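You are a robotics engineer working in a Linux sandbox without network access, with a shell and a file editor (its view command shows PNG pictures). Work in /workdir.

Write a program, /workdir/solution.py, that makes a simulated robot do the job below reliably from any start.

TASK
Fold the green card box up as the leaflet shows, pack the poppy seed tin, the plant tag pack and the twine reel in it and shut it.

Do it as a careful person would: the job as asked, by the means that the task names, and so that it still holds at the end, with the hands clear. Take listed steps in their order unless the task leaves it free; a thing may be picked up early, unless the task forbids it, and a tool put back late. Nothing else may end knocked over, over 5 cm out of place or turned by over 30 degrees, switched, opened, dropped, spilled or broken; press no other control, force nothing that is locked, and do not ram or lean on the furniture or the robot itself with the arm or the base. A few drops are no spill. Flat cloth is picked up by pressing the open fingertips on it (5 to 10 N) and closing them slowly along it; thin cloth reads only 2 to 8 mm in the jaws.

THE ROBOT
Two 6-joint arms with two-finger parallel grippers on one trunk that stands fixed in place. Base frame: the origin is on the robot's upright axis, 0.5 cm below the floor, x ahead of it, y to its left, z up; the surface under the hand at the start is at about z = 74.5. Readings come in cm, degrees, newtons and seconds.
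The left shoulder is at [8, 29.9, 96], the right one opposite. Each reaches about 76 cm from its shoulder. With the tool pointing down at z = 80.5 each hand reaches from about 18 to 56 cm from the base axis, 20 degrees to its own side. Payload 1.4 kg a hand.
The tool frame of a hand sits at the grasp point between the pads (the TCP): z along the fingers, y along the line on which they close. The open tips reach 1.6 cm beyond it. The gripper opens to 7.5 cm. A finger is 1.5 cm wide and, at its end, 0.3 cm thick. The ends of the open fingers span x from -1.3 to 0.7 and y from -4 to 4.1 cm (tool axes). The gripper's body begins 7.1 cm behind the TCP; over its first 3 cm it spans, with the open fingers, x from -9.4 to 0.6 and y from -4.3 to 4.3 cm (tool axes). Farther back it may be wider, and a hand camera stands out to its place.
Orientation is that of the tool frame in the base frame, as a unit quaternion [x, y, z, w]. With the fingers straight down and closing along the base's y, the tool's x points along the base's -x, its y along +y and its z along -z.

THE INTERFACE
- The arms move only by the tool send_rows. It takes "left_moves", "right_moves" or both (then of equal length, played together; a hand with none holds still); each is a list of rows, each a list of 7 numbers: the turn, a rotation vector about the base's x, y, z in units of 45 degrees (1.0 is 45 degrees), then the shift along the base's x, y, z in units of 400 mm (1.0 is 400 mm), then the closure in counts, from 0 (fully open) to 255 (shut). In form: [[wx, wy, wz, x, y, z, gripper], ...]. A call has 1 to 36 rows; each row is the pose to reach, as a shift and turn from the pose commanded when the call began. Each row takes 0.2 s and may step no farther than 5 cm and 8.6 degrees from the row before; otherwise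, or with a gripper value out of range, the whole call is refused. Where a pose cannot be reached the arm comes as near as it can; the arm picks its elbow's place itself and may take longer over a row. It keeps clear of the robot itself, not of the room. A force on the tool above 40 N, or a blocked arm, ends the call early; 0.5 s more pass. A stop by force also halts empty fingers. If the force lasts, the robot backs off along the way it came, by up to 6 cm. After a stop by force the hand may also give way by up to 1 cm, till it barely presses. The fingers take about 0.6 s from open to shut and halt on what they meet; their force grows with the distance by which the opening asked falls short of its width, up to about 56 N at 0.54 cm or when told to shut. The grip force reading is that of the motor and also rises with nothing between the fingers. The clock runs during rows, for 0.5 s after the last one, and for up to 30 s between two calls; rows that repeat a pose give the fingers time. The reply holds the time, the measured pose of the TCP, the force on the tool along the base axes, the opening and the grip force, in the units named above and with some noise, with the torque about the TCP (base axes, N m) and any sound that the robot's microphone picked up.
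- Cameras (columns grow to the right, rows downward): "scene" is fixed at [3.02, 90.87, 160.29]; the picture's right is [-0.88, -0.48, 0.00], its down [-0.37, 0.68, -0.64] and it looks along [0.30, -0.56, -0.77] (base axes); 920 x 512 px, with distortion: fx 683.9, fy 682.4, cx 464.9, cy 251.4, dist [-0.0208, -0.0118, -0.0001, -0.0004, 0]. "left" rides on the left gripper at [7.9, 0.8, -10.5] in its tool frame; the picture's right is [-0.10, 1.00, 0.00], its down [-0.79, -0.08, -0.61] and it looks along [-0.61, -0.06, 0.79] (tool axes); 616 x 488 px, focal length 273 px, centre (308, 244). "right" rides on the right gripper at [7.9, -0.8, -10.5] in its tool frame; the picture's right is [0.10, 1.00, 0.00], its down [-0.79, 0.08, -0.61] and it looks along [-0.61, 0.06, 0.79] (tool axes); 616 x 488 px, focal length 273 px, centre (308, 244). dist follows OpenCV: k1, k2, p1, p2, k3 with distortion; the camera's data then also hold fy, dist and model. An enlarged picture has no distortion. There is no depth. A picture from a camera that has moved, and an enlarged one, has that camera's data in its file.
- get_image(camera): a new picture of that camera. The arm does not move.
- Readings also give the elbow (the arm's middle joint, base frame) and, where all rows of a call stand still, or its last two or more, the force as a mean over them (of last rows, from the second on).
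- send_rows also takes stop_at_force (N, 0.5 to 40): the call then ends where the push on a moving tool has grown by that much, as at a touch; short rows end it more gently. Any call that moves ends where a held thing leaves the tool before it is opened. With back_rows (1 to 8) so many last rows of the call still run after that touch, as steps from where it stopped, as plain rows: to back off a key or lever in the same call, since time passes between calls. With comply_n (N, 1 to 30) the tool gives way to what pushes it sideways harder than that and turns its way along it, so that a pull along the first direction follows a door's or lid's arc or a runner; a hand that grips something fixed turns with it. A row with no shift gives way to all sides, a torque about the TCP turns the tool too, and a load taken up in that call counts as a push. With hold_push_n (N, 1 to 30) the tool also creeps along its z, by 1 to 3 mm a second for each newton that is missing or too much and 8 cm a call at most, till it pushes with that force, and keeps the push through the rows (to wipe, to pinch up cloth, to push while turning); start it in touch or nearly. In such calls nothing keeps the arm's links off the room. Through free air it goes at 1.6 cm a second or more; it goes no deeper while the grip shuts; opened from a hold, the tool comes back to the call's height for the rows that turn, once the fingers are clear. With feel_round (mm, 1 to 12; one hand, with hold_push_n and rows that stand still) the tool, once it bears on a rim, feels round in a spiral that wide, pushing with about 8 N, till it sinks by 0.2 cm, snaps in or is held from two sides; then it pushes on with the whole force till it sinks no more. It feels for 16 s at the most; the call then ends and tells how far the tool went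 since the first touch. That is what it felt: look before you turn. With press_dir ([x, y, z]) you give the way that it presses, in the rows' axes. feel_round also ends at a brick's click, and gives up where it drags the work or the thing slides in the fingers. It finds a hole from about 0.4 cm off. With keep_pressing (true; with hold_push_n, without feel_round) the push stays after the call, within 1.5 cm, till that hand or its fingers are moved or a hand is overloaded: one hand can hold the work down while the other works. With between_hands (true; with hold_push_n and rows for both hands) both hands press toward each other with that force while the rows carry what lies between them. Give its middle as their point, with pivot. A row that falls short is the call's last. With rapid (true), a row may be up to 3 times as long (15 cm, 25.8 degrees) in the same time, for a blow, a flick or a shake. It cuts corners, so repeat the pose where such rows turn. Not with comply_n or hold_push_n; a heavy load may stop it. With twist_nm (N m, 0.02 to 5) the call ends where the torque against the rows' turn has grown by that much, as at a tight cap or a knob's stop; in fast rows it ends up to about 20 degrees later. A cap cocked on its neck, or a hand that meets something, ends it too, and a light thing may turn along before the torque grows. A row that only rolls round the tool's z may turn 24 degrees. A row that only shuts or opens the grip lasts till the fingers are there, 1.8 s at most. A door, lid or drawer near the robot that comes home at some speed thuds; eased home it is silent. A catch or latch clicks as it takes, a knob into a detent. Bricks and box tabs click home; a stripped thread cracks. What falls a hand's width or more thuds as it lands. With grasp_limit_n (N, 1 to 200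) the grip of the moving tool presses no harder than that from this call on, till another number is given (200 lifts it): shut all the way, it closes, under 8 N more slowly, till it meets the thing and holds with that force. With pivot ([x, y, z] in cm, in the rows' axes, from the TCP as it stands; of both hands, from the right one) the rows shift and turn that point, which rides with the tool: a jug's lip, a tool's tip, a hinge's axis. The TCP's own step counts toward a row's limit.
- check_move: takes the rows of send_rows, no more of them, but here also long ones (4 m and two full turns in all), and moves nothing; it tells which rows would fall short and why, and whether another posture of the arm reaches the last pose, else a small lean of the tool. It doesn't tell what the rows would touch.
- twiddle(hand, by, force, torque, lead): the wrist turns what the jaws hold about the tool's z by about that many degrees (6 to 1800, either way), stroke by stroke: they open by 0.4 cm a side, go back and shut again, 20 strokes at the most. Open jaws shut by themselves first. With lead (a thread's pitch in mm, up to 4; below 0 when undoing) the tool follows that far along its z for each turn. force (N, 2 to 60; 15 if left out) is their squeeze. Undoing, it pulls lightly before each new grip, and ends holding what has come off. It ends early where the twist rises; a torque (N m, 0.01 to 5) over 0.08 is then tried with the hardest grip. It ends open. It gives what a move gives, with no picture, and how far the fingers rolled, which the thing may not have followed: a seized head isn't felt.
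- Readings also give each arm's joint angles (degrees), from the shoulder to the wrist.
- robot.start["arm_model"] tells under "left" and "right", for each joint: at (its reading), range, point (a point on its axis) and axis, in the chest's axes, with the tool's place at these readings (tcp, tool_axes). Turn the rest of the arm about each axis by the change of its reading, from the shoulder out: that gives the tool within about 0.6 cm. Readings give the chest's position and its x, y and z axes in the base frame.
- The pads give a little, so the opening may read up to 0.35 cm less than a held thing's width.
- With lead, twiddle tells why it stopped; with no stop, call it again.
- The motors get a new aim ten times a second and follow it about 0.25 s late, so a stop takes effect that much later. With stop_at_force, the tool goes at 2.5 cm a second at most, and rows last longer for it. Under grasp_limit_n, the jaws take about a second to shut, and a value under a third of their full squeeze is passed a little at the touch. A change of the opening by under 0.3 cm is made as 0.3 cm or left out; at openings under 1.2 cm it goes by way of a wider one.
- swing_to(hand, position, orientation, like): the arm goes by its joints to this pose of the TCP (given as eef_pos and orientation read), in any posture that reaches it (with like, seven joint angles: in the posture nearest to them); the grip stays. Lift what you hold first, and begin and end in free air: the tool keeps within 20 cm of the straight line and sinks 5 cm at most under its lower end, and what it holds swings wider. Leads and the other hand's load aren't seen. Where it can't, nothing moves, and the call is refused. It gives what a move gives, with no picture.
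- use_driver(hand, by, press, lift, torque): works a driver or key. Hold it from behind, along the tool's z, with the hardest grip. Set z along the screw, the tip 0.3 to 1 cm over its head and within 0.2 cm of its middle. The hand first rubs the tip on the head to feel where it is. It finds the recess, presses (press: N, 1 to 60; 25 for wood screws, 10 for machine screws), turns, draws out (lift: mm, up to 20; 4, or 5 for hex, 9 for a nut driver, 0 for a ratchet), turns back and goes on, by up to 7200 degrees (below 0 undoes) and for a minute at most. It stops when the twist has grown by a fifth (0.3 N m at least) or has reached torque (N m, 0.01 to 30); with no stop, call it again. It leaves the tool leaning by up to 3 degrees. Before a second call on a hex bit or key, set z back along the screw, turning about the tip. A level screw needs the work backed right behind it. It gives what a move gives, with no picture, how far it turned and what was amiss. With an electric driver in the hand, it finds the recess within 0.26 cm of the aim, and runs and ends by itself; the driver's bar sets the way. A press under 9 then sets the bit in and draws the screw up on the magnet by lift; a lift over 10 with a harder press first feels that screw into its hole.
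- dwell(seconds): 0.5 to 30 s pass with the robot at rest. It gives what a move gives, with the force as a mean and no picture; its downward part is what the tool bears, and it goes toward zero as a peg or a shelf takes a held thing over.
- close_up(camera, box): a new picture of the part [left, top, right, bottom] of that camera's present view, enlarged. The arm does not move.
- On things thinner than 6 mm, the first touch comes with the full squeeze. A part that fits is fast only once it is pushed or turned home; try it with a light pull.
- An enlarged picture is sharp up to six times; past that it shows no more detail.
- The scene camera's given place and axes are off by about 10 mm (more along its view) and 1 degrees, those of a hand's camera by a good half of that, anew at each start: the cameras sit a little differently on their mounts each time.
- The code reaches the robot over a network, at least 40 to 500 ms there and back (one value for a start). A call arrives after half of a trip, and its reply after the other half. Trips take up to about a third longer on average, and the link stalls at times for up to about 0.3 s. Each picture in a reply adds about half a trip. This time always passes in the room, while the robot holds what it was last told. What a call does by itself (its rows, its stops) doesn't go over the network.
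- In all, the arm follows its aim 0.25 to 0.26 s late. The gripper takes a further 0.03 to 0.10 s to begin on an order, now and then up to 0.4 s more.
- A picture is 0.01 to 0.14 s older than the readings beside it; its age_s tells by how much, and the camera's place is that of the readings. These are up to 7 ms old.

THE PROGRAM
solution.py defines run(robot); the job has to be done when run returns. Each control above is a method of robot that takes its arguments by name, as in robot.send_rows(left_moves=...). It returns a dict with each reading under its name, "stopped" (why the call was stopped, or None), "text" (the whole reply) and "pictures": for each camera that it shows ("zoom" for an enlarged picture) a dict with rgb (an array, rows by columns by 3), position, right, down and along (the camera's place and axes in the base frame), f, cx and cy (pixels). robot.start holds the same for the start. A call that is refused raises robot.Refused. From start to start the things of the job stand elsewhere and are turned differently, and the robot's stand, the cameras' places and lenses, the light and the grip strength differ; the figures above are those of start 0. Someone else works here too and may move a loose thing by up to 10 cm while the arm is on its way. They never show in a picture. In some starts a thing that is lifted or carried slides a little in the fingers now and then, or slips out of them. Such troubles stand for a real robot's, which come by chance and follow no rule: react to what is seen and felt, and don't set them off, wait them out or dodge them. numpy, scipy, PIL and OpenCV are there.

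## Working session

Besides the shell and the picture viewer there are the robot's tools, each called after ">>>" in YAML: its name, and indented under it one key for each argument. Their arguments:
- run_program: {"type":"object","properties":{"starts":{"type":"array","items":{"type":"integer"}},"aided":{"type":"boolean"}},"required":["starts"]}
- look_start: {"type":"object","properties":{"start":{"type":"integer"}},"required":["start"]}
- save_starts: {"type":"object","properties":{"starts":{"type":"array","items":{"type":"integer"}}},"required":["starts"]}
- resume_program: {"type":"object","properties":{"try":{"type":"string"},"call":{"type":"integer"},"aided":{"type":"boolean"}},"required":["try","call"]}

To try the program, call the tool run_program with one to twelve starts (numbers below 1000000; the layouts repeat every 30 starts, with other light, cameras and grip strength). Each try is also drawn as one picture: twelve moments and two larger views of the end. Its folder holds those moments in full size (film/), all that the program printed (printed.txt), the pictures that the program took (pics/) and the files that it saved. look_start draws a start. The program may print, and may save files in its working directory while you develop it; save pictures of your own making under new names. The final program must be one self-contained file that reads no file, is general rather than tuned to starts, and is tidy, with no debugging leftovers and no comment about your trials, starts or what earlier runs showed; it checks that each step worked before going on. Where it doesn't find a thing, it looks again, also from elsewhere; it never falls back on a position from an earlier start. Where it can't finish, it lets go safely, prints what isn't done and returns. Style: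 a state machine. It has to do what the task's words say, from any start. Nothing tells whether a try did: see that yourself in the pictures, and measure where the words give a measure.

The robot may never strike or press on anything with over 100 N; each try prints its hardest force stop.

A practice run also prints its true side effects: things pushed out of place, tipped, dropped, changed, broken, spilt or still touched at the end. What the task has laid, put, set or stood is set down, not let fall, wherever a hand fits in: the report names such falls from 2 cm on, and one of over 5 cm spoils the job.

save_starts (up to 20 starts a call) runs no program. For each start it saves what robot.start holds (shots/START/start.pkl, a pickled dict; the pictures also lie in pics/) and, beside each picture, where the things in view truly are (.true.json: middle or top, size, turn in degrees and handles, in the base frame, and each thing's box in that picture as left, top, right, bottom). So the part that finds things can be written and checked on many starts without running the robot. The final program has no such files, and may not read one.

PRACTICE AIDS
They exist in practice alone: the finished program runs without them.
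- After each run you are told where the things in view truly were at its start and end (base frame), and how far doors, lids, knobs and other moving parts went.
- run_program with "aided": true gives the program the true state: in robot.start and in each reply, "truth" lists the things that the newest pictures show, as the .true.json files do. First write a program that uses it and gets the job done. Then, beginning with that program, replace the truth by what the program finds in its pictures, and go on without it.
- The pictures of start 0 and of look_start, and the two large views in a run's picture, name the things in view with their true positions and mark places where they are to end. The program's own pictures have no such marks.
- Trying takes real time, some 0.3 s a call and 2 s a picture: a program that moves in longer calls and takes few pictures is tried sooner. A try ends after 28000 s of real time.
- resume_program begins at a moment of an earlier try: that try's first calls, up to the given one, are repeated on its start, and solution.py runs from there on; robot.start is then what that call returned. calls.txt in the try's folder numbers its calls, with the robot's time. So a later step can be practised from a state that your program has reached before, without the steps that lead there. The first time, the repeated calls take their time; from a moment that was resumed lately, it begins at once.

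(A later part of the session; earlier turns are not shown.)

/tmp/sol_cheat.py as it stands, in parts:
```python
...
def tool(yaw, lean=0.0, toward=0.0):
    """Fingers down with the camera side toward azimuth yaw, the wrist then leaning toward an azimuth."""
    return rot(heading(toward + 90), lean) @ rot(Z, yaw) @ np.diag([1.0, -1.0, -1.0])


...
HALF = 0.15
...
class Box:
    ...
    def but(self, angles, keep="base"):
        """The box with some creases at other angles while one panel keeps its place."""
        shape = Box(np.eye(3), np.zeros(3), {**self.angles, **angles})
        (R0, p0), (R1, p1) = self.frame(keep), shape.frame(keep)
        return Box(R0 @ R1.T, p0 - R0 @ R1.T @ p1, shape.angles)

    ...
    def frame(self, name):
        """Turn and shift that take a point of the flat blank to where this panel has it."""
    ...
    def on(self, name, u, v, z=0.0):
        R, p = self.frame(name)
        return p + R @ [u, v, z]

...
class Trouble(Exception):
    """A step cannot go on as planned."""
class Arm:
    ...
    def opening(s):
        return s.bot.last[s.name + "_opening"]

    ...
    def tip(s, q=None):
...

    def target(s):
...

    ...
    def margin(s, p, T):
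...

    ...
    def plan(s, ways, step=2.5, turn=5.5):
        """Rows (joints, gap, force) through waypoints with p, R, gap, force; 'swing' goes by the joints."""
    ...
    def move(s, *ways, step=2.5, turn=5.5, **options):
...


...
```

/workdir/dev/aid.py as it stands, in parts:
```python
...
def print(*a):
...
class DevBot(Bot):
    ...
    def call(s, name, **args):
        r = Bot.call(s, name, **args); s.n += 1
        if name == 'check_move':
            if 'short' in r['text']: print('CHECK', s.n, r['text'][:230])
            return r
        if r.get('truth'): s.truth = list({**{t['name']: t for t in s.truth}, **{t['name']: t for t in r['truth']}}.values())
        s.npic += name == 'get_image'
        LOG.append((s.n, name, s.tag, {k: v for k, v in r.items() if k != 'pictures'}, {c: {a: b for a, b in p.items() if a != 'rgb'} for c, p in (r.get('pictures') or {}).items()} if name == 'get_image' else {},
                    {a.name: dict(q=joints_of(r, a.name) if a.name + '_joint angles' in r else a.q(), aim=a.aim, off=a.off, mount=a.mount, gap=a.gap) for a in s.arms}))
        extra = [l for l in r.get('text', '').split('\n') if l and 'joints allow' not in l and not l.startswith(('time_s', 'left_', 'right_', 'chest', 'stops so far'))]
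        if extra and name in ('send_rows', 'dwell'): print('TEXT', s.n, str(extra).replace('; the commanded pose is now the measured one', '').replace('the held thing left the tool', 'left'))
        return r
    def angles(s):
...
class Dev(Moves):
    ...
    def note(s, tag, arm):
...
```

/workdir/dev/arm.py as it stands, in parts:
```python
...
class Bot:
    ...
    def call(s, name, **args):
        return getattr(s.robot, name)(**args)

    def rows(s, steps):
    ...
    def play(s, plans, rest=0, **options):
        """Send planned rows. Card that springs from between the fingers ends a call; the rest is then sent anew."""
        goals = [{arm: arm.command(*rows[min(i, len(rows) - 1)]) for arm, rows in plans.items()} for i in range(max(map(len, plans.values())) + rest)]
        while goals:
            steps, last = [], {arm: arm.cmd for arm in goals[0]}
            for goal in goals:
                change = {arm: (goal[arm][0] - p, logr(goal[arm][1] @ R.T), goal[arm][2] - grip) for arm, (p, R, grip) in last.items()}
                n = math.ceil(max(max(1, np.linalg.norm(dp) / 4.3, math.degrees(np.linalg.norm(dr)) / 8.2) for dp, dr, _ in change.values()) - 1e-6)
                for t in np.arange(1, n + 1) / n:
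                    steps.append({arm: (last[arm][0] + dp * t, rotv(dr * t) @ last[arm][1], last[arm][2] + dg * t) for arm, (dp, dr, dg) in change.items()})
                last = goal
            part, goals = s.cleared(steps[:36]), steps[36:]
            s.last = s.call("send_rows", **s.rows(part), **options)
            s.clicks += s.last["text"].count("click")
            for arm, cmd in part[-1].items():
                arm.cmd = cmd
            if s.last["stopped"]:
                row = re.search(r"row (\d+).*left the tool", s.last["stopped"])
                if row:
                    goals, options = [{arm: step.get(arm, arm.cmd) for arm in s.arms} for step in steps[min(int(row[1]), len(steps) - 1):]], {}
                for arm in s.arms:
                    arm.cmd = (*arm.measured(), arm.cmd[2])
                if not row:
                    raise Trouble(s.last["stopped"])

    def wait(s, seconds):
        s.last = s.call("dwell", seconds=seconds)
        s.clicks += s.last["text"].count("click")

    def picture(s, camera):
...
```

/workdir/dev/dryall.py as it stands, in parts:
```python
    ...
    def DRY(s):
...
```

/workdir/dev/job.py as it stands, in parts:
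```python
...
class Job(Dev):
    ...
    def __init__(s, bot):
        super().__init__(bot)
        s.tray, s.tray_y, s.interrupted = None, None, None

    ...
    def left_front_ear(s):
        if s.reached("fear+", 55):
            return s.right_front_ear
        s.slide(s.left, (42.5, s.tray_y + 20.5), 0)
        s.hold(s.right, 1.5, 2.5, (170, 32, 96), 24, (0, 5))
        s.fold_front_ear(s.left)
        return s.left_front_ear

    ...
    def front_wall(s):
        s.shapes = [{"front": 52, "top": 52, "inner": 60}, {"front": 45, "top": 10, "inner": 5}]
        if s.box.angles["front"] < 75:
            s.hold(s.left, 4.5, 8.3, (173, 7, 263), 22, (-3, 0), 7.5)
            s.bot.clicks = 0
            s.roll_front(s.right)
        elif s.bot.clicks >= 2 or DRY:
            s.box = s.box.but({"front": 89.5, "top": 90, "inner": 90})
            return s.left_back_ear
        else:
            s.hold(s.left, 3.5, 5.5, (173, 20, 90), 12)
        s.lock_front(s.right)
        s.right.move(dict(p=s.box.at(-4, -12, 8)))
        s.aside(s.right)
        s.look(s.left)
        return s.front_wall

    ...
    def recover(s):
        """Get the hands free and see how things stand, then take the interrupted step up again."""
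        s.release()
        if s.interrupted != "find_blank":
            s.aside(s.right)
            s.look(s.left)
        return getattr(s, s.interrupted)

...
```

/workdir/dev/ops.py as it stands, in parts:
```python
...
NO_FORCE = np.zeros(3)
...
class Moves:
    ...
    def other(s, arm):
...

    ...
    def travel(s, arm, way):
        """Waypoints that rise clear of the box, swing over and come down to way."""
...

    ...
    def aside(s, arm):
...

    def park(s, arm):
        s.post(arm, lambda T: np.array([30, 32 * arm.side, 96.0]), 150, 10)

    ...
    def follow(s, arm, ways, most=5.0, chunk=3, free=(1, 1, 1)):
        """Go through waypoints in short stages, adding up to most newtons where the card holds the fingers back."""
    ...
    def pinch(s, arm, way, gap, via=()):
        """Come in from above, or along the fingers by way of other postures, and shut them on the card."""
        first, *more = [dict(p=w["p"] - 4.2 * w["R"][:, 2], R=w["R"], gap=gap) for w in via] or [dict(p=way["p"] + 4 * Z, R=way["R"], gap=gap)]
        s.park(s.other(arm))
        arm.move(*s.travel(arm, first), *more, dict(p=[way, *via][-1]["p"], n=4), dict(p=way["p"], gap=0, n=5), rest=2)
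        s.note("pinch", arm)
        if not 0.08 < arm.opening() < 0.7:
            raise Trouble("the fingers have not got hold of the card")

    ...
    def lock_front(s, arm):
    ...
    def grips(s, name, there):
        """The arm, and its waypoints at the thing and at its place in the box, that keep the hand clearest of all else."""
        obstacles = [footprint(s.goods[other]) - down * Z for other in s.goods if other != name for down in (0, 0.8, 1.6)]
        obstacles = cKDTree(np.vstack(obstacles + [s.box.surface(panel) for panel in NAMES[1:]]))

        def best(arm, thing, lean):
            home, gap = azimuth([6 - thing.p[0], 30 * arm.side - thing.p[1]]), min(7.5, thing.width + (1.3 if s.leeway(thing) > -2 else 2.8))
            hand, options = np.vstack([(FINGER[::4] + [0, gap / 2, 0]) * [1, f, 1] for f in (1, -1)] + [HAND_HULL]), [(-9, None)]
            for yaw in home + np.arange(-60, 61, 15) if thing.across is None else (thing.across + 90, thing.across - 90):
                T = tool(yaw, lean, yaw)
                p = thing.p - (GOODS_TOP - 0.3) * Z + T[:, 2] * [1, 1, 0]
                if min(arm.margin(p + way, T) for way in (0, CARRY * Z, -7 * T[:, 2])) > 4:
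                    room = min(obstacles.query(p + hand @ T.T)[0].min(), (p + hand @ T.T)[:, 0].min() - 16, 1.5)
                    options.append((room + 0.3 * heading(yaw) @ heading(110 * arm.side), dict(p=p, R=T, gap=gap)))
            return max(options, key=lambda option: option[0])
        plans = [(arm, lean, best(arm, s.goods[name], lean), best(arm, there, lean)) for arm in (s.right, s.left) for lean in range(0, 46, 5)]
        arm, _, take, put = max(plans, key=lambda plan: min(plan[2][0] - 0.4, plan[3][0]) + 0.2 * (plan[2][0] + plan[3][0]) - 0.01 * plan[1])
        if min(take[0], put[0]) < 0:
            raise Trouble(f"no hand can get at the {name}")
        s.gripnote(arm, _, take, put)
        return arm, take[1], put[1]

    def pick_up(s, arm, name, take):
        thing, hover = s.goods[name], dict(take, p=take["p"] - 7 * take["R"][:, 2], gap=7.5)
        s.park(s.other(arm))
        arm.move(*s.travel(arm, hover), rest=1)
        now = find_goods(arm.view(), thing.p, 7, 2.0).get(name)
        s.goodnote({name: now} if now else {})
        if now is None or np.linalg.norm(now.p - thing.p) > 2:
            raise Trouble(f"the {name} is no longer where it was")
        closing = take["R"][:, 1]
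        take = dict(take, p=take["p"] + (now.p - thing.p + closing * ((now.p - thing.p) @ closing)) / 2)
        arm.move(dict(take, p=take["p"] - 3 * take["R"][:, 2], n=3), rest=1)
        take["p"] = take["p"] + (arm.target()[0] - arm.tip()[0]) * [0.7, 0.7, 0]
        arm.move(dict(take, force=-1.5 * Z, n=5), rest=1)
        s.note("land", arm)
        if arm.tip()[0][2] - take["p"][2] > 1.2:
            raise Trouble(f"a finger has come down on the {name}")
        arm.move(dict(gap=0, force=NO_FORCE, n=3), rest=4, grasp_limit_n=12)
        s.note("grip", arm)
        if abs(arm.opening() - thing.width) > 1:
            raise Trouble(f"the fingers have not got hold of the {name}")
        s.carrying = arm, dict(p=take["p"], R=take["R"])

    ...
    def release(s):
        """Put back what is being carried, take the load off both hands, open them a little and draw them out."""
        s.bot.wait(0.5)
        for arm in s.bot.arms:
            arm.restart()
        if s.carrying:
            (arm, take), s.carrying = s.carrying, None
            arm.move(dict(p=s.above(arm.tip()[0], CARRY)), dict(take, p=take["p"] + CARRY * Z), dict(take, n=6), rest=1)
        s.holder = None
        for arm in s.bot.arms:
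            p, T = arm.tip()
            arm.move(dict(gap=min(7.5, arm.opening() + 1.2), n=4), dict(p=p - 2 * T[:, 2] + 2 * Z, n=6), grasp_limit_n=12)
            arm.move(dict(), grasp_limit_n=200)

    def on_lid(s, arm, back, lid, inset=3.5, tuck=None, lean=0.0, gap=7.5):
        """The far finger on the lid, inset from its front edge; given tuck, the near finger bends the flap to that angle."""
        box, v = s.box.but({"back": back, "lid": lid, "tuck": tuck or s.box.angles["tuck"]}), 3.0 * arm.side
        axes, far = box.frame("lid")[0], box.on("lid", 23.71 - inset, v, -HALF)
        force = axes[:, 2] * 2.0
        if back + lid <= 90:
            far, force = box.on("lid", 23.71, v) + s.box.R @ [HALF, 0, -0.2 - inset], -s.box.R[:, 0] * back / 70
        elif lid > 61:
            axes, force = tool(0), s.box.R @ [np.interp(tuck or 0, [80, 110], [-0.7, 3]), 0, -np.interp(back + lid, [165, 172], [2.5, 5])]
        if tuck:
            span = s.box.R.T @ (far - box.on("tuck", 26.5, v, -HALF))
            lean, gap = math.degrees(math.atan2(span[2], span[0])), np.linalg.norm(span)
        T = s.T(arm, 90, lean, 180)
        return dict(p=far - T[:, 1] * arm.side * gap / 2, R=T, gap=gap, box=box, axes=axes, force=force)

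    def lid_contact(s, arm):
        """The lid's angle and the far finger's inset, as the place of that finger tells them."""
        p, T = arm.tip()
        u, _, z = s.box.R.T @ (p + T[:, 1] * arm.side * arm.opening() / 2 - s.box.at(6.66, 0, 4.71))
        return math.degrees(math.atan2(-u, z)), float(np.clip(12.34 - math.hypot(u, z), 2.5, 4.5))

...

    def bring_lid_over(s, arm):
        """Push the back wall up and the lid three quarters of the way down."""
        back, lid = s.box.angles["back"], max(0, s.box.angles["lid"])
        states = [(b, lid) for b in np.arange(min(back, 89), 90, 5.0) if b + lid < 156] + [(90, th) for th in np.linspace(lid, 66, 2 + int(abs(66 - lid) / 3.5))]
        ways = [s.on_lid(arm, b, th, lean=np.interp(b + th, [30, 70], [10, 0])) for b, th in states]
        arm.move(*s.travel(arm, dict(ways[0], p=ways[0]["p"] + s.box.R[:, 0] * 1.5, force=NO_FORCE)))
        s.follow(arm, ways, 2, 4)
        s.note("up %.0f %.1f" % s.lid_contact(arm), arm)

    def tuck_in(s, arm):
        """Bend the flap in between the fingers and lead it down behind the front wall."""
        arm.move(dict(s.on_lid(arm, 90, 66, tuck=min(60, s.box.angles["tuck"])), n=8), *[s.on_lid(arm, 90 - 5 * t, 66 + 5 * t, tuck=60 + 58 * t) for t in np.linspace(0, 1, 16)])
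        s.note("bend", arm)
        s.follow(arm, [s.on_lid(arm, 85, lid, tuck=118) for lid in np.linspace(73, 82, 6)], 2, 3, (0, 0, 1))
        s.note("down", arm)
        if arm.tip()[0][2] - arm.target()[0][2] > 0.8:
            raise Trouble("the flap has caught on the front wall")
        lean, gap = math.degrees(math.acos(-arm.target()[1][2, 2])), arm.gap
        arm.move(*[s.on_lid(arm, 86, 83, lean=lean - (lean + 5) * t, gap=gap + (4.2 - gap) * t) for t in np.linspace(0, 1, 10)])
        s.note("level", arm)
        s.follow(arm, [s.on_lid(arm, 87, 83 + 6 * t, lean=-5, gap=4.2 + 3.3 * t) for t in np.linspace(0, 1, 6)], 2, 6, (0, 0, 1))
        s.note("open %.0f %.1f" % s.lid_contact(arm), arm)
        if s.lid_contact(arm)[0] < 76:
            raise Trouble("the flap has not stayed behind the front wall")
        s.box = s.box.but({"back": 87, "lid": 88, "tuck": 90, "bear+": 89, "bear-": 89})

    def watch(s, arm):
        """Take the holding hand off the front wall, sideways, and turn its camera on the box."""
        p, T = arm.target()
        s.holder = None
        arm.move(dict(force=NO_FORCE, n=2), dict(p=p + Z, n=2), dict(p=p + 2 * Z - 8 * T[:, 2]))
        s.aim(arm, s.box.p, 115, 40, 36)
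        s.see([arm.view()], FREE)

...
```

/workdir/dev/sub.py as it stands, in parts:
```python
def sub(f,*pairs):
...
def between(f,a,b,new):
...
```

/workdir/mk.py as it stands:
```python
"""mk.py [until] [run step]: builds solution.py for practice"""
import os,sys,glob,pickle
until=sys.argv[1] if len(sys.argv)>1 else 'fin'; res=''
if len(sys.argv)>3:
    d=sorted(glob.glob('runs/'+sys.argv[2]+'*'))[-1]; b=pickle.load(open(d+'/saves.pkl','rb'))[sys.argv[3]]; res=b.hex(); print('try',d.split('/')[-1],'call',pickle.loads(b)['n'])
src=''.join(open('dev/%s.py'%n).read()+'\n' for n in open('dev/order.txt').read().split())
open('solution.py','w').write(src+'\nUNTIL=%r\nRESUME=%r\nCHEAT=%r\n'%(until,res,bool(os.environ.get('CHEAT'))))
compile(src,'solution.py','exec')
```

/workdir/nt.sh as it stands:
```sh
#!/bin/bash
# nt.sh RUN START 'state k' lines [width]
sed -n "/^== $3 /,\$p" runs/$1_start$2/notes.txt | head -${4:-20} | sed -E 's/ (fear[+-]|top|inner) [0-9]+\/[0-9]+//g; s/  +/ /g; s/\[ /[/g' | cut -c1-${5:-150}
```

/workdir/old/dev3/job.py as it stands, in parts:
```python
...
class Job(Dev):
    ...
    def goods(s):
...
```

```bash
cd /workdir; cat dev/sub.py; cat dev/lidclear.py; cat dev/dryall.py; cat dev/kin.py
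```

```text
def sub(f,*pairs):
    f='/workdir/dev/%s.py'%f; t=open(f).read()
    for a,b in zip(pairs[::2],pairs[1::2]):
        assert a in t,(f,a)
        t=t.replace(a,b)
    open(f,'w').write(t)
def between(f,a,b,new):
    f='/workdir/dev/%s.py'%f; t=open(f).read(); i=t.index(a); j=t.index(b,i) if b else len(t)
    open(f,'w').write(t[:i]+new+t[j:])
import sys; A=sys.argv[1:]; sys.argv=['',0,0,0]
src=open('dev/dry.py').read(); exec(src[:src.index('def DRY(s)')])
s=Job(DevBot(Fake())); JOB[0]=s
base={**dict.fromkeys(PANELS,90.),'base':0,'tuck':78,'wing+':94,'wing-':92}
for y in (10,20):
  s.box=Box(np.eye(3),np.array([39.5,y,ZT+.15]),base)
  for post,v in (((180,55,90),8.3),((180,45,90),8.3),((180,35,90),8.3),((180,55,100),8.3),((170,55,100),8.3),((195,50,100),8.3),((0,55,90),8.3),((20,55,100),8.3)):
    T=s.T(s.right,*post); p=s.box.at(-6.45,-v,5.1)
    m=s.right.margin(p,T)
    if m<0: print(y,post,'no reach',m); continue
    q=s.right.solve(p,T); H=hand(s.right,q,0); G=ghost(s.right,q,0,-15*Z); tH=cKDTree(np.vstack(list(H.values()))); tG=cKDTree(np.vstack(list(G.values())))
    out=[]
    for b,l,t in ((90,43,None),(90,55,None),(90,64,None),(88,68,100),(86,76,105),(86,80,105),(86,86,None)):
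        w=s.on_lid(s.left,b,l,3.5,0,t); ql=s.left.solve(w['p'],w['R']); L=np.vstack(list(hand(s.left,ql,w['gap']).values()))
        out.append('%d: %.1f/%.1f %.1f'%(l,tH.query(L)[0].min(),tG.query(L)[0].min(),min(tH.query(w['box'].surface(n))[0].min() for n in ('tuck','lid','wing-'))))
    P=tH.data
    print(y,post,v,'m%.0f'%m,'pl %.1f'%np.maximum(P[:,0]-14,np.maximum(P[:,2]-91,80-P[:,2])).min(),'low %.1f'%(P[:,2].min()-ZT),' | '.join(out))
"""dryall.py [layouts]: room clearances in all layouts with a perfect robot"""
import sys,pickle,io,contextlib,numpy as np,multiprocessing as mp
sys.path.insert(0,'dev'); from layouts import *
ARGS=sys.argv[1:]; sys.argv=['',0,0,0]
src=open('dev/dry.py').read(); exec(src[:src.index('def DRY(s)')])
fs=open('dev/flapsearch.py').read(); exec(fs[fs.index('HS='):fs.index('def corners')])
CORN={n:np.array([[*c,0] for c in PANELS[n][3]]) for n in NAMES}
TIP0=Arm.tip
def one(k):
    global DRY,fit_box,calibrate
    L=LAY[k]; RES.clear(); lastbox=[None]
    def boxcheck(box):
        if box is lastbox[0]: return
        lastbox[0]=box; C=np.vstack([CORN[n]@R.T+p for n in NAMES for R,p in [box.frame(n)]])-[0,0,ZT]
        put('box/leaf',leaf_dist(L,C).min()); put('box/tray',tray_dist(L,C).min())
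        Q=(C-L['corner'])@L['axes'].T; Q=Q[(Q[:,2]<1)&(Q[:,0]>0)&(Q[:,0]<19.3)]
        if len(Q): put('box/leaf',-Q[:,1].max())
        put('edge',box.p[0]-L['box'][0]+20+3)
    def planned(bot,a,row,w):
        c,r=spheres(a.name,row[0]); p,T=a.tip(row[0]); c[-2:]=p+np.outer([1,-1],T[:,1])*(row[1]/2+.3); P=c-[0,0,ZT]; h=a.name[0]
        put(h+'/leaf',(leaf_dist(L,P)-r).min()); put(h+'/tray',(tray_dist(L,P)-r).min()); put(h+'/plate',(np.maximum(c[:,0]-14,np.maximum(c[:,2]-91,80-c[:,2]))-r).min())
        if os.environ.get('WHY')==bot.tag:
            for nm,d in (('leaf',leaf_dist(L,P)-r),('tray',tray_dist(L,P)-r)):
                if d.min()<1: print(k,h,nm,d.argmin(),d.min().round(1),p.round(1),T[:,2].round(2),file=sys.stderr)
        put(h+'/ik',a.margin(p,T)); boxcheck(w.get('box',JOB[0].box))
    Bot.planned=planned
    Arm.tip=lambda a,q=None:TIP0(a,a.aim if q is None and a.bot.tag=='shut_lid' else q)
    fit_box=lambda views,box,*a,**k:(box,views,np.array([99]),np.array([99])); calibrate=lambda s,box:(box,0); Dev.true_tray=lambda s:L['tray_y']
    Arm.view=lambda s:V; V=View(S['pictures']['left'])
    global find_goods
    W={n:Thing(np.r_[t['centre'][:2],ZT+.15+GOODS_TOP],min(t['size'][:2]),t['yaw']+90 if n==PACK else None) for n,t in L['T'].items() if n in SLOTS}
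    find_goods=lambda *a:{n:JOB[0].goods.get(n,W[n]) for n in W}
    def gn(s,arm,lean,take,put_):
        Arm.opening=lambda a:W[dict(pack_tin=TIN,pack_tags=PACK,pack_reel=REEL)[a.bot.tag]].width if sys._getframe(1).f_code.co_name in ('pick_up','put_down') else a.bot.last[a.name+'_opening']
        if os.environ.get('GRIP'): print(k,s.bot.tag[5:],arm.name[0],lean,'%.1f %.0f %.1f %.0f'%(take[0],azimuth(take[1]['R'][:,0]),put_[0],azimuth(put_[1]['R'][:,0])),(put_[1]['p']-s.box.p)[:2].round(1),file=sys.stderr)
    Dev.gripnote=gn
    def DRY(s):
        JOB[0]=s; s.box=Box(rot(Z,L['head']),np.r_[L['box'],ZT+.15]); Dev.calnote=lambda s,m:0
        s.bot.truth=[dict(t,foot_top_z=[ZT+.3,ZT+2.2]) for n,t in L['T'].items() if 'card' not in n]; return s.find_tray
    f=Fake(); err=''
    try:
        with contextlib.redirect_stdout(io.StringIO()): run(f)
    except Trouble as e: import traceback; err='%d FAIL %s %s %s %s'%(k,JOB[0].bot.tag,e,[f.name for f in traceback.extract_tb(e.__traceback__)][2:],JOB[0].box.p.round(1))
    return k,dict(RES),err,f.t
with mp.Pool(2) as p: out=p.map(one,list(map(int,ARGS)) or range(30))
for tag in dict.fromkeys(t for o in out for t in o[1]):
    line=[]
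    for key in dict.fromkeys(k for o in out for k in o[1].get(tag,{})):
        v=sorted((o[1][tag][key],o[0]) for o in out if key in o[1].get(tag,{})); v=[x for x in v if x[0]<(.7 if 'box' in key else 1.5)]
        if v: line.append(key+' '+','.join('%d:%.1f'%x[::-1] for x in v[:4])+('+%d'%(len(v)-4) if len(v)>4 else ''))
    if line: print(tag,' | '.join(line))
for o in out:
    if o[2]: print(o[2])
SIDE = {"left": 1.0, "right": -1.0}
LOW = np.array([-148.0, -88, 2, -88, 2, -118])
HIGH = np.array([173.0, 118, 175, 88, 178, 118])
FORE = math.hypot(24.5, 6.0)
FORE_ANG = math.atan2(6.0, 24.5)
def Rx(a): c, s = math.cos(a), math.sin(a); return np.array([[1, 0, 0], [0, c, -s], [0, s, c]])
def Ry(a): c, s = math.cos(a), math.sin(a); return np.array([[c, 0, s], [0, 1, 0], [-s, 0, c]])
def Rz(a): c, s = math.cos(a), math.sin(a); return np.array([[c, -s, 0], [s, c, 0], [0, 0, 1]])
def joints_of(r, h):
    return np.delete(np.array(r[h + "_joint angles"], float), 2)
def fk(h, q, full=False):
    s = SIDE[h]; a = np.radians(np.asarray(q) - [0, 0, 90, 0, 90, 0])
    R = Rz(-s * a[0]); p0 = np.array([6.0, 30 * s, 96]); p1 = p0 + R @ [2.0, 0, 0]
    ay = R[:, 1]
    R = R @ Ry(a[1]); p2 = p1 + R @ [0, 0, 26.4]
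    R = R @ Ry(a[2]); p3 = p2 + R @ [24.5, 0, 6]
    R = R @ Ry(a[3]); p4 = p3 + R @ [7.4, 0, 0]
    a5 = s * R[:, 2]
    R = R @ Rz(s * a[4]) @ Rx(-s * a[5])
    p = p4 + R @ [16.63, 0, -4.4]
    T = R @ Ry(math.pi / 2)
    if full:
        return p, T, np.array([p0, p1, p2, p3, p4, p4]), np.array([-s * Z, ay, ay, ay, a5, -s * R[:, 0]])
    return p, T
def ik(h, p, T):
    """Joint angles for a tool pose and the least margin (degrees) to a joint's limit."""
    s = SIDE[h]
    w = p - 16.63 * T[:, 2] - 4.4 * T[:, 0] - [6.0, 30 * s, 96]
    yaw = math.atan2(w[1], w[0])
    R = Rz(-yaw) @ T @ Ry(-math.pi / 2)
    pitch = math.atan2(-R[2, 0], R[0, 0])
    if pitch < -math.pi / 2: pitch += 2 * math.pi
    side = math.asin(max(-1, min(1, R[1, 0])))
    M = Rz(-side) @ Ry(-pitch) @ R
    roll = math.atan2(M[2, 1], M[1, 1])
    r = math.hypot(w[0], w[1]) - 2 - 7.4 * math.cos(pitch); z = w[2] + 7.4 * math.sin(pitch)
    d = math.hypot(r, z)
    c = (d * d - 26.4 ** 2 - FORE ** 2) / (2 * 26.4 * FORE)
    if abs(c) >= 1: return None, -abs(d - 26.4 - FORE) * 3 - 10
    bend = math.acos(c)
    q2 = math.atan2(r, z) - math.atan2(FORE * math.sin(bend), 26.4 + FORE * c)
    q3 = bend - math.pi / 2 + FORE_ANG
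    q = np.degrees([-s * yaw, q2, q3, pitch - q2 - q3, s * side, -s * roll]) + [0, 0, 90, 0, 90, 0]
    return q, min(np.min(q - LOW), np.min(HIGH - q), 0.3 * (math.degrees(bend) - 8))
```

```bash
cd /workdir; ./nt.sh 084 7 'pack_tin 1' 50 200; echo; ./nt.sh 084 28 'pack_tin 1' 50 200
```

```text
== pack_tin 1 588 t 824.1
592 pinch l [-0.4 -10.1 2. ] e [-0.4 -0.4 -0.6] F [-1 0 2] g 0.2 lid -1 tuck 79 box (31.5, 18.3, -36.0, 0)
602 LOOK 25 0.70 [37.8 16.2] 0 err [-0.4 -0.4] 0.0
607 GOODS [0.9 3.1] reel [18.8 -19.2] e[-0.8 -0.6] tin [3.2 -20.3] e[-0.6 -0.5] pack [10.9 -19.8] e[-0.8 -0.6]
GRIP left 10 1.8 yaw 106 1.5 yaw -165 [2.8 4.4 0.3]
612 GOODS [1. 2.] tin [3.9 -20.2] e[0.1 -0.4]
616 land l [3.9 -20.3 1.7] e [-0.3 -0.1 1.4] F [-5 6 7] g 7.5 box (37.7, 17.2, 1.0, 0)
FAIL pack_tin 616 Trouble('a finger has come down on the poppy seed tin')
== recover 1 616 t 868.3
CHECK 626 right hand would fall short: row 8, 9, 10, 11 (row 8: the arm would meet the other arm; short by 4.5 cm and 5.0 degrees; no clear posture reaches the last pose from here; it does with the to
CHECK 627 right hand would fall short: row 7, 8, 9, 10, 11 (row 7: the arm would meet the other arm; short by 0.6 cm and 1.0 degrees; no clear posture reaches the last pose from here; it does with the
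CHECK 628 right hand would fall short: row 7, 8, 9, 10, 11 (row 7: the arm would meet the other arm; short by 1.0 cm and 1.0 degrees; no clear posture reaches the last pose from here; it does with the
CHECK 629 right hand would fall short: row 7, 8, 9, 10, 11 (row 7: the arm would meet the other arm; short by 1.1 cm and 1.0 degrees; no clear posture reaches the last pose from here; it does with the
CHECK 630 right hand would fall short: row 7, 8, 9, 10, 11 (row 7: the arm would meet the other arm; short by 1.2 cm and 1.0 degrees; no clear posture reaches the last pose from here; it does with the
CHECK 631 right hand would fall short: row 7, 8, 9, 10, 11 (row 7: the arm would meet the other arm; short by 1.4 cm and 2.0 degrees; no clear posture reaches the last pose from here; it does with the
FAIL recover 631 Trouble('the way is not free: right hand would fall short: row 7, 8, 9, 10, 11 (row 7: the arm would meet the other arm; short by 1.4 cm and 2.0 degrees; no clear posture reaches the 
== recover 2 631 t 877.0
CHECK 641 right hand would fall short: row 8, 9, 10, 11 (row 8: the arm would meet the other arm; short by 2.8 cm and 3.0 degrees; no clear posture reaches the last pose from here; it does with the to
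CHECK 642 right hand would fall short: row 7, 8, 9, 10, 11 (row 7: the arm would meet the other arm; short by 0.5 cm and 0.0 degrees; no clear posture reaches the last pose from here; it does with the
CHECK 643 right hand would fall short: row 7, 8, 9, 10, 11 (row 7: the arm would meet the other arm; short by 1.1 cm and 1.0 degrees; no clear posture reaches the last pose from here; it does with the
CHECK 644 right hand would fall short: row 7, 8, 9, 10, 11 (row 7: the arm would meet the other arm; short by 1.2 cm and 1.0 degrees; no clear posture reaches the last pose from here; it does with the
CHECK 645 right hand would fall short: row 7, 8, 9, 10, 11 (row 7: the arm would meet the other arm; short by 1.3 cm and 1.0 degrees; no clear posture reaches the last pose from here; it does with the
CHECK 646 right hand would fall short: row 7, 8, 9, 10, 11 (row 7: the arm would meet the other arm; short by 1.6 cm and 2.0 degrees; no clear posture reaches the last pose from here; it does with the
FAIL recover 646 Trouble('the way is not free: right hand would fall short: row 7, 8, 9, 10, 11 (row 7: the arm would meet the other arm; short by 1.6 cm and 2.0 degrees; no clear posture reaches the 
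== recover 3 646 t 886.6
FAIL recover 651 Trouble('the right hand cannot reach [29. -33. 108.]')
== recover 4 651 t 892.4
FAIL recover 656 Trouble('the right hand cannot reach [29. -33. 108.]')
== recover 5 656 t 897.3
FAIL recover 657 Trouble('the left hand cannot reach [40. -2. 94.]')
== recover 6 657 t 898.5
FAIL recover 658 Trouble('the left hand cannot reach [40. -2. 94.]')
== recover 7 658 t 899.6
FAIL recover 659 Trouble('the left hand cannot reach [40. -2. 94.]')
== recover 8 659 t 900.8
FAIL recover 660 Trouble('the left hand cannot reach [40. -2. 94.]')
== recover 9 660 t 901.9
FAIL recover
END {'place_blank': 4, 'recover': 9} recover

== pack_tin 1 524 t 760.5
528 pinch l [-0.2 -10.1 1.8] e [-0.2 -0.4 -0.8] F [-1 0 2] g 0.19 side- 90 lid -1 tuck 78 box (32.2, 15.1, -39.0, 1)
538 LOOK 21 0.75 [38. 10.1] 0 err [-0.2 0.1] -0.2
543 GOODS [1. 3.2] reel [7.5 -29.2] e[0.3 0.4] tin [-9.2 -29.2] e[0.6 -0.2] pack [-0.9 -29.1] e[0.4 0.3]
GRIP left 20 1.8 yaw 115 1.6 yaw -174 [2.9 4.4 0.3]
548 GOODS [1. 1.5] tin [-7.9 -30.6] e[1.9 -1.6]
552 land l [-8.3 -30.5 1.3] e [-0.2 -0.7 1. ] F [-2 5 6] g 7.5 back 30 box (38.3, 8.6, -3.0, 0)
554 grip l [-8.1 -30.8 1.3] e [-0. -1. 1.] F [-3 6 3] g 4.93
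CHECK 555 left hand would fall short: row 1, 2, 3, 4 (row 1: the arm would meet the other arm; short by 2.7 cm and 1.0 degrees; another posture of the arm reaches the last pose)
CHECK 556 left hand would fall short: row 1, 2, 3, 4 (row 1: the arm would meet the other arm; short by 2.7 cm and 1.0 degrees; another posture of the arm reaches the last pose)
CHECK 557 left hand would fall short: row 1, 2, 3, 4 (row 1: the arm would meet the other arm; short by 2.8 cm and 1.0 degrees; another posture of the arm reaches the last pose)
CHECK 558 left hand would fall short: row 1, 2, 3, 4 (row 1: the arm would meet the other arm; short by 1.1 cm and 0.0 degrees; another posture of the arm reaches the last pose)
CHECK 559 left hand would fall short: row 2, 3, 4 (row 2: the arm would meet the other arm; short by 0.6 cm and 0.0 degrees; another posture of the arm reaches the last pose)
CHECK 560 left hand would fall short: row 3, 4 (row 3: the arm would meet the other arm; short by 0.9 cm and 0.0 degrees; another posture of the arm reaches the last pose)
FAIL pack_tin 560 Trouble('the way is not free: left hand would fall short: row 3, 4 (row 3: the arm would meet the other arm; short by 0.9 cm and 0.0 degrees; another posture of the arm reaches the l
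== recover 1 560 t 808.8
CHECK 562 left hand would fall short: row 1, 2, 3, 4, 5, 6, 7, 8, 9 (row 1: the arm would meet the other arm; short by 2.4 cm and 1.0 degrees; another posture of the arm reaches the last pose)
CHECK 563 left hand would fall short: row 1, 2, 3, 4, 5, 6, 7, 8 (row 1: the arm would meet the other arm; short by 2.4 cm and 1.0 degrees; another posture of the arm reaches the last pose)
CHECK 564 left hand would fall short: row 1, 2, 3, 4, 5, 6, 7 (row 1: the arm would meet the other arm; short by 2.4 cm and 1.0 degrees; another posture of the arm reaches the last pose)
CHECK 565 left hand would fall short: row 1, 2, 3, 4, 5, 6, 7 (row 1: the arm would meet the other arm; short by 2.6 cm and 1.0 degrees; another posture of the arm reaches the last pose)
CHECK 566 left hand would fall short: row 2, 3, 4, 5, 6, 7 (row 2: the arm would meet the other arm; short by 2.6 cm and 1.0 degrees; another posture of the arm reaches the last pose)
CHECK 567 left hand would fall short: row 2, 3, 4, 5, 6 (row 2: the arm would meet the other arm; short by 2.3 cm and 1.0 degrees; another posture of the arm reaches the last pose)
FAIL recover 567 Trouble('the way is not free: left hand would fall short: row 2, 3, 4, 5, 6 (row 2: the arm would meet the other arm; short by 2.3 cm and 1.0 degrees; another posture of the arm reach
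== recover 2 567 t 811.2
CHECK 569 left hand would fall short: row 1, 2, 3, 4, 5, 6, 7, 8, 9, 10 (row 1: the arm would meet the other arm; short by 1.8 cm and 1.0 degrees; no clear posture reaches the last pose from here; it 
CHECK 570 left hand would fall short: row 1, 2, 3, 4, 5, 6, 7, 8, 9, 10 (row 1: the arm would meet the other arm; short by 1.6 cm and 1.0 degrees; no clear posture reaches the last pose from here; it 
CHECK 571 left hand would fall short: row 1, 2, 3, 4, 5, 6, 7, 8, 9, 10 (row 1: the arm would meet the other arm; short by 1.7 cm and 1.0 degrees; no clear posture reaches the last pose from here; it 
CHECK 572 left hand would fall short: row 1, 2, 3, 4, 5, 6, 7, 8, 9, 10 (row 1: the arm would meet the other arm; short by 1.8 cm and 1.0 degrees; no clear posture reaches the last pose from here; it 
CHECK 573 left hand would fall short: row 6, 7, 8, 9, 10 (row 6: the arm would meet the other arm; short by 0.3 cm and 0.0 degrees; no clear posture reaches the last pose from here; it does with the t
CHECK 574 left hand would fall short: row 7, 8, 9, 10 (row 7: the arm would meet the other arm; short by 0.3 cm and 0.0 degrees; no clear posture reaches the last pose from here; it does with the tool
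FAIL recover 574 Trouble('the way is not free: left hand would fall short: row 7, 8, 9, 10 (row 7: the arm would meet the other arm; short by 0.3 cm and 0.0 degrees; no clear posture reaches the last 
== recover 3 574 t 813.7
CHECK 576 left hand would fall short: row 1, 2, 3, 4, 5, 6, 7, 8, 9, 10 (row 1: the arm would meet the other arm; short by 1.8 cm and 1.0 degrees; no clear posture reaches the last pose from here; it 
CHECK 577 left hand would fall short: row 1, 2, 3, 4, 5, 6, 7, 8, 9, 10 (row 1: the arm would meet the other arm; short by 1.6 cm and 1.0 degrees; no clear posture reaches the last pose from here; it 
CHECK 578 left hand would fall short: row 1, 2, 3, 4, 5, 6, 7, 8, 9, 10 (row 1: the arm would meet the other arm; short by 1.7 cm and 1.0 degrees; no clear posture reaches the last pose from here; it 
CHECK 579 left hand would fall short: row 1, 2, 3, 4, 5, 6, 7, 8, 9, 10 (row 1: the arm would meet the other arm; short by 1.8 cm and 1.0 degrees; no clear posture reaches the last pose from here; it 
CHECK 580 left hand would fall short: row 6, 7, 8, 9, 10 (row 6: the arm would meet the other arm; short by 0.3 cm and 0.0 degrees; no clear posture reaches the last pose from here; it does with the t
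CHECK 581 left hand would fall short: row 7, 8, 9, 10 (row 7: the arm would meet the other arm; short by 0.3 cm and 0.0 degrees; no clear posture reaches the last pose from here; it does with the tool
FAIL recover 581 Trouble('the way is not free: left hand would fall short: row 7, 8, 9, 10 (row 7: the arm would meet the other arm; short by 0.3 cm and 0.0 degrees; no clear posture reaches the last 
== recover 4 581 t 816.1
CHECK 583 left hand would fall short: row 1, 2, 3, 4, 5, 6, 7, 8, 9, 10 (row 1: the arm would meet the other arm; short by 1.8 cm and 1.0 degrees; no clear posture reaches the last pose from here; it 
CHECK 584 left hand would fall short: row 1, 2, 3, 4, 5, 6, 7, 8, 9, 10 (row 1: the arm would meet the other arm; short by 1.6 cm and 1.0 degrees; no clear posture reaches the last pose from here; it 
CHECK 585 left hand would fall short: row 1, 2, 3, 4, 5, 6, 7, 8, 9, 10 (row 1: the arm would meet the other arm; short by 1.7 cm and 1.0 degrees; no clear posture reaches the last pose from here; it 
CHECK 586 left hand would fall short: row 1, 2, 3, 4, 5, 6, 7, 8, 9, 10 (row 1: the arm would meet the other arm; short by 1.8 cm and 1.0 degrees; no clear posture reaches the last pose from here; it 
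CHECK 587 left hand would fall short: row 6, 7, 8, 9, 10 (row 6: the arm would meet the other arm; short by 0.3 cm and 0.0 degrees; no clear posture reaches the last pose from here; it does with the t
CHECK 588 left hand would fall short: row 7, 8, 9, 10 (row 7: the arm would meet the other arm; short by 0.3 cm and 0.0 degrees; no clear posture reaches the last pose from here; it does with the tool
FAIL recover 588 Trouble('the way is not free: left hand would fall short: row 7, 8, 9, 10 (row 7: the arm would meet the other arm; short by 0.3 cm and 0.0 degrees; no clear posture reaches the last 
== recover 5 588 t 818.5
CHECK 590 left hand would fall short: row 1, 2, 3, 4, 5, 6, 7, 8, 9, 10 (row 1: the arm would meet the other arm; short by 1.8 cm and 1.0 degrees; no clear posture reaches the last pose from here; it 
CHECK 591 left hand would fall short: row 1, 2, 3, 4, 5, 6, 7, 8, 9, 10 (row 1: the arm would meet the other arm; short by 1.6 cm and 1.0 degrees; no clear posture reaches the last pose from here; it 
```

```bash
cd /workdir; grep -n "def on_lid" -A3 dev/ops.py | head; mkdir -p old/dev4; cp dev/*.py old/dev4/; cat > /tmp/e.py <<'EOF'
from sub import *
sub('arm', '''        return getattr(s.robot, name)(**args)
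''', '''        reply = getattr(s.robot, name)(**args)
        s.clicks += reply.get("text", "").count("click")
        return reply
''', '''            s.clicks += s.last["text"].count("click")
''', '', '''seconds=seconds)
        s.clicks += s.last["text"].count("click")
''', '''seconds=seconds)
''')
between('ops', '    def on_lid(', '    def lid_contact(', '''    def on_lid(s, arm, back, lid, inset=2.6, lean=0.0, gap=7.5):
        """The far fingertip on the outside of the lid, inset from its front edge, with the flap between the fingers."""
        box, v = s.box.but({"back": back, "lid": lid}), 1.0 * arm.side
        axes, far = box.frame("lid")[0], box.on("lid", 23.71 - inset, v, -HALF)
        force = axes[:, 2] * 2.0
        if back + lid <= 90:
            far, force = box.on("lid", 23.71, v) + s.box.R @ [HALF, 0, -0.2 - inset], -s.box.R[:, 0] * back / 70
        elif lid > 61:
            axes, force = tool(0), s.box.R @ [-0.7 * (lean == 0), 0, -np.interp(back + lid, [165, 172], [2.5, 5])]
        T = s.T(arm, 90, lean, 180)
        return dict(p=far - T[:, 1] * arm.side * gap / 2, R=T, gap=gap, box=box, axes=axes, force=force)

''')
between('ops', '    def bring_lid_over(', '    def watch(', '''    def bring_lid_over(s, arm):
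        """Push the back wall up and the lid three quarters of the way down."""
        back, lid = s.box.angles["back"], max(0, s.box.angles["lid"])
        states = [(b, lid) for b in np.arange(min(back, 89), 90, 5.0) if b + lid < 156] + [(90, th) for th in np.linspace(lid, 66, 2 + int(abs(66 - lid) / 3.5))]
        ways = [s.on_lid(arm, b, th, np.interp(b + th, [45, 85, 125, 150], [1.5, 3.5, 3.5, 2.6]), np.interp(b + th, [30, 70], [8, 0])) for b, th in states]
        arm.move(*s.travel(arm, dict(ways[0], p=ways[0]["p"] + s.box.R[:, 0] * 1.5, force=NO_FORCE)))
        s.note("hook", arm)
        s.follow(arm, ways, 2, 4)
        s.note("up %.0f %.1f" % s.lid_contact(arm), arm)

    def tuck_in(s, arm):
        """Bend the flap in between the fingers and lead it down behind the front wall."""
        arm.move(*[s.on_lid(arm, 90, 66, lean=np.interp(t, [0, 6, 12], [0.1, 28, 42]), gap=np.interp(t, [0, 6, 12, 18], [7.5, 6.2, 4.5, 3.0])) for t in range(19)], rest=2)
        s.note("bend", arm)
        s.follow(arm, [s.on_lid(arm, 89, lid, lean=42, gap=3.0) for lid in np.linspace(69, 78, 6)], 2, 3, (0, 0, 1))
        s.note("down", arm)
        if arm.tip()[0][2] - arm.target()[0][2] > 0.8:
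            raise Trouble("the flap has caught on the front wall")
        arm.move(*[s.on_lid(arm, 88, 81, lean=42 - 47 * t, gap=3.0 + 0.8 * t) for t in np.linspace(0, 1, 12)])
        s.note("level", arm)
        s.follow(arm, [s.on_lid(arm, 88, 82 + 6 * t, lean=-5, gap=3.8 + 3.7 * t) for t in np.linspace(0, 1, 6)], 2, 6, (0, 0, 1))
        s.note("open %.0f %.1f" % s.lid_contact(arm), arm)
        if s.lid_contact(arm)[0] < 76:
            raise Trouble("the flap has not stayed behind the front wall")
        s.box = s.box.but({"back": 87, "lid": 88, "tuck": 90, "bear+": 89, "bear-": 89})

''')
sub('ops', '''np.array([30, 32 * arm.side, 96.0]), 150, 10)''', '''np.array([30, max(32, beyond * arm.side + 22) * arm.side, 96.0]), 150, 10)''',
 'def park(s, arm):', 'def park(s, arm, beyond=0.0):',
 '''        s.park(s.other(arm))
        arm.move(*s.travel(arm, hover), rest=1)''', '''        s.park(s.other(arm), thing.p[1])
        arm.move(*s.travel(arm, hover), rest=1)''',
 '''- 0.01 * plan[1])''', '''- 0.01 * plan[1] - (plan[0] is not near))''',
 '''        plans = [(arm, lean, best(''', '''        near = s.right if s.goods[name].p[1] < s.box.p[1] else s.left
        plans = [(arm, lean, best(''',
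 '''take["p"][2] > 1.2:''', '''take["p"][2] > 1.5:''',
 '''            arm.move(dict(gap=min(7.5, arm.opening() + 1.2), n=4), dict(p=p - 2 * T[:, 2] + 2 * Z, n=6), grasp_limit_n=12)
''', '''            out = next((p + way for way in (2 * Z - 2 * T[:, 2], -2 * T[:, 2]) if p[2] < s.box.p[2] + 16 and arm.margin(p + way, T) > 2), p)
            arm.move(dict(gap=min(7.5, arm.opening() + 1.2), n=4), dict(p=out, n=6), grasp_limit_n=12)
''')
sub('job', '''        if s.interrupted != "find_blank":
            s.aside(s.right)
''', '''        if s.interrupted != "find_blank":
            for arm in sorted(s.bot.arms, key=lambda arm: (arm.tip()[0] - s.box.p)[1] * arm.side):
                s.aside(arm)
''', '(42.5, s.tray_y + 20.5)', '(44, s.tray_y + 20.5)',
'''            s.bot.clicks = 0
''', '''            s.bot.clicks, s.presses = 0, 0
''', 'elif s.bot.clicks >= 2 or DRY:', 'elif s.bot.clicks >= 2 or s.presses >= 2:',
'''        s.lock_front(s.right)
''', '''        s.lock_front(s.right)
        s.presses += 1
''', 's.tray, s.tray_y, s.interrupted = None, None, None', 's.tray, s.tray_y, s.interrupted, s.presses = None, None, None, 0')
sub('aid', "if 'short' in r['text']: print('CHECK', s.n, r['text'][:230])", "if 'short' in r['text'] and SEEN.get('chk') != s.n - 1: print('CHECK', s.n, r['text'][:130])\n            SEEN['chk'] = s.n")
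EOF
cd dev; PYTHONPATH=. python3 /tmp/e.py; cd ..; sed -i "s/glob.glob('runs\/'+sys.argv\[2\]+'\*'))\[-1\]/glob.glob('runs\/'+sys.argv[2]+'*'))[0]/" mk.py; CHEAT=1 python3 mk.py fin; time OMP_NUM_THREADS=1 GRIP=1 python3 dev/dryall.py 2>&1 | awk '/^[0-9]+ (tin|tags|reel)/{if ($3=="l" || $5<1.0 || $7<0.8) print; next} {print}' | head -70
```

```text
501:    def on_lid(s, arm, back, lid, inset=3.5, tuck=None, lean=0.0, gap=7.5):
502-        """The far finger on the lid, inset from its front edge; given tuck, the near finger bends the flap to that angle."""
503-        box, v = s.box.but({"back": back, "lid": lid, "tuck": tuck or s.box.angles["tuck"]}), 3.0 * arm.side
504-        axes, far = box.frame("lid")[0], box.on("lid", 23.71 - inset, v, -HALF)
4 tin l 10 1.8 116 1.5 -160 [2.8 4.5]
5 tin l 10 1.8 108 1.5 -161 [2.8 4.5]
7 tin l 10 1.8 107 1.5 -163 [2.8 4.5]
8 tin l 10 1.8 108 1.5 -162 [2.8 4.5]
13 tin l 10 1.8 115 1.5 -163 [2.8 4.5]
find_tray box/leaf 3:0.4
place_blank l/leaf 20:-1.0 | r/tray 9:1.2,20:1.3,6:1.3,12:1.3+2 | r/plate 5:0.5,3:0.9 | box/leaf 3:0.6 | box/tray 13:0.1
left_side l/leaf 20:0.8
left_front_ear box/tray 7:0.5,5:0.5,8:0.6
right_front_ear box/tray 7:0.5,5:0.5,8:0.6
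front_crease box/tray 7:0.5,5:0.5,8:0.6
front_wall box/tray 7:0.5,5:0.5,8:0.6
left_back_ear box/tray 7:0.5,5:0.5,8:0.6,23:0.6 | l/leaf 2:0.7
left_wing l/leaf 2:0.8
right_wing l/plate 4:1.3,5:1.3,8:1.3,7:1.3+25
pack_tin r/tray 28:-2.1,2:-2.1,6:-2.1,22:-2.1+20 | l/tray 7:-2.0,8:-2.0,13:-2.0,4:-2.0+1
pack_tags r/tray 10:-2.1,16:-2.1,25:-2.1,0:-2.0+25
pack_reel r/tray 1:-2.1,11:-2.1,23:-2.1,25:-2.1+25
shut_lid l/ik 1:0.0
2 FAIL shut_lid the left hand cannot reach [57. 11. 82.] ['shut_lid', 'bring_lid_over', 'move', 'plan', 'solve'] [38.  10.  74.6]
6 FAIL shut_lid the left hand cannot reach [57. 12. 82.] ['shut_lid', 'bring_lid_over', 'move', 'plan', 'solve'] [38.  10.9 74.6]
9 FAIL shut_lid the left hand cannot reach [57. 12. 82.] ['shut_lid', 'bring_lid_over', 'move', 'plan', 'solve'] [38.  10.9 74.6]
10 FAIL shut_lid the left hand cannot reach [57. 11. 82.] ['shut_lid', 'bring_lid_over', 'move', 'plan', 'solve'] [38.  10.  74.6]
11 FAIL shut_lid the left hand cannot reach [57. 11. 82.] ['shut_lid', 'bring_lid_over', 'move', 'plan', 'solve'] [38.  10.  74.6]
12 FAIL shut_lid the left hand cannot reach [57. 11. 82.] ['shut_lid', 'bring_lid_over', 'move', 'plan', 'solve'] [38.  10.2 74.6]
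14 FAIL shut_lid the left hand cannot reach [57. 11. 82.] ['shut_lid', 'bring_lid_over', 'move', 'plan', 'solve'] [38.  10.  74.6]
15 FAIL shut_lid the left hand cannot reach [57. 12. 82.] ['shut_lid', 'bring_lid_over', 'move', 'plan', 'solve'] [38.  11.1 74.6]
18 FAIL shut_lid the left hand cannot reach [57. 11. 82.] ['shut_lid', 'bring_lid_over', 'move', 'plan', 'solve'] [38.  10.  74.6]
19 FAIL find_tray the poppy seed tin is not to be seen ['find_tray', 'spot'] [34.8 25.5 74.6]
20 FAIL shut_lid the left hand cannot reach [57. 13. 82.] ['shut_lid', 'bring_lid_over', 'move', 'plan', 'solve'] [38.  11.6 74.6]
21 FAIL shut_lid the left hand cannot reach [57. 11. 82.] ['shut_lid', 'bring_lid_over', 'move', 'plan', 'solve'] [38.  10.  74.6]
22 FAIL shut_lid the left hand cannot reach [57. 11. 82.] ['shut_lid', 'bring_lid_over', 'move', 'plan', 'solve'] [38.  10.  74.6]
23 FAIL shut_lid the left hand cannot reach [57. 12. 82.] ['shut_lid', 'bring_lid_over', 'move', 'plan', 'solve'] [38.  11.4 74.6]
24 FAIL shut_lid the left hand cannot reach [57. 11. 82.] ['shut_lid', 'bring_lid_over', 'move', 'plan', 'solve'] [38.  10.3 74.6]
26 FAIL shut_lid the left hand cannot reach [57. 11. 82.] ['shut_lid', 'bring_lid_over', 'move', 'plan', 'solve'] [38.  10.  74.6]
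27 FAIL shut_lid the left hand cannot reach [57. 11. 82.] ['shut_lid', 'bring_lid_over', 'move', 'plan', 'solve'] [38.  10.  74.6]
28 FAIL shut_lid the left hand cannot reach [57. 11. 82.] ['shut_lid', 'bring_lid_over', 'move', 'plan', 'solve'] [38.  10.  74.6]
29 FAIL shut_lid the left hand cannot reach [57. 11. 82.] ['shut_lid', 'bring_lid_over', 'move', 'plan', 'solve'] [38.  10.  74.6]
real	1m10.490s
user	2m14.341s
sys	0m0.239s
```

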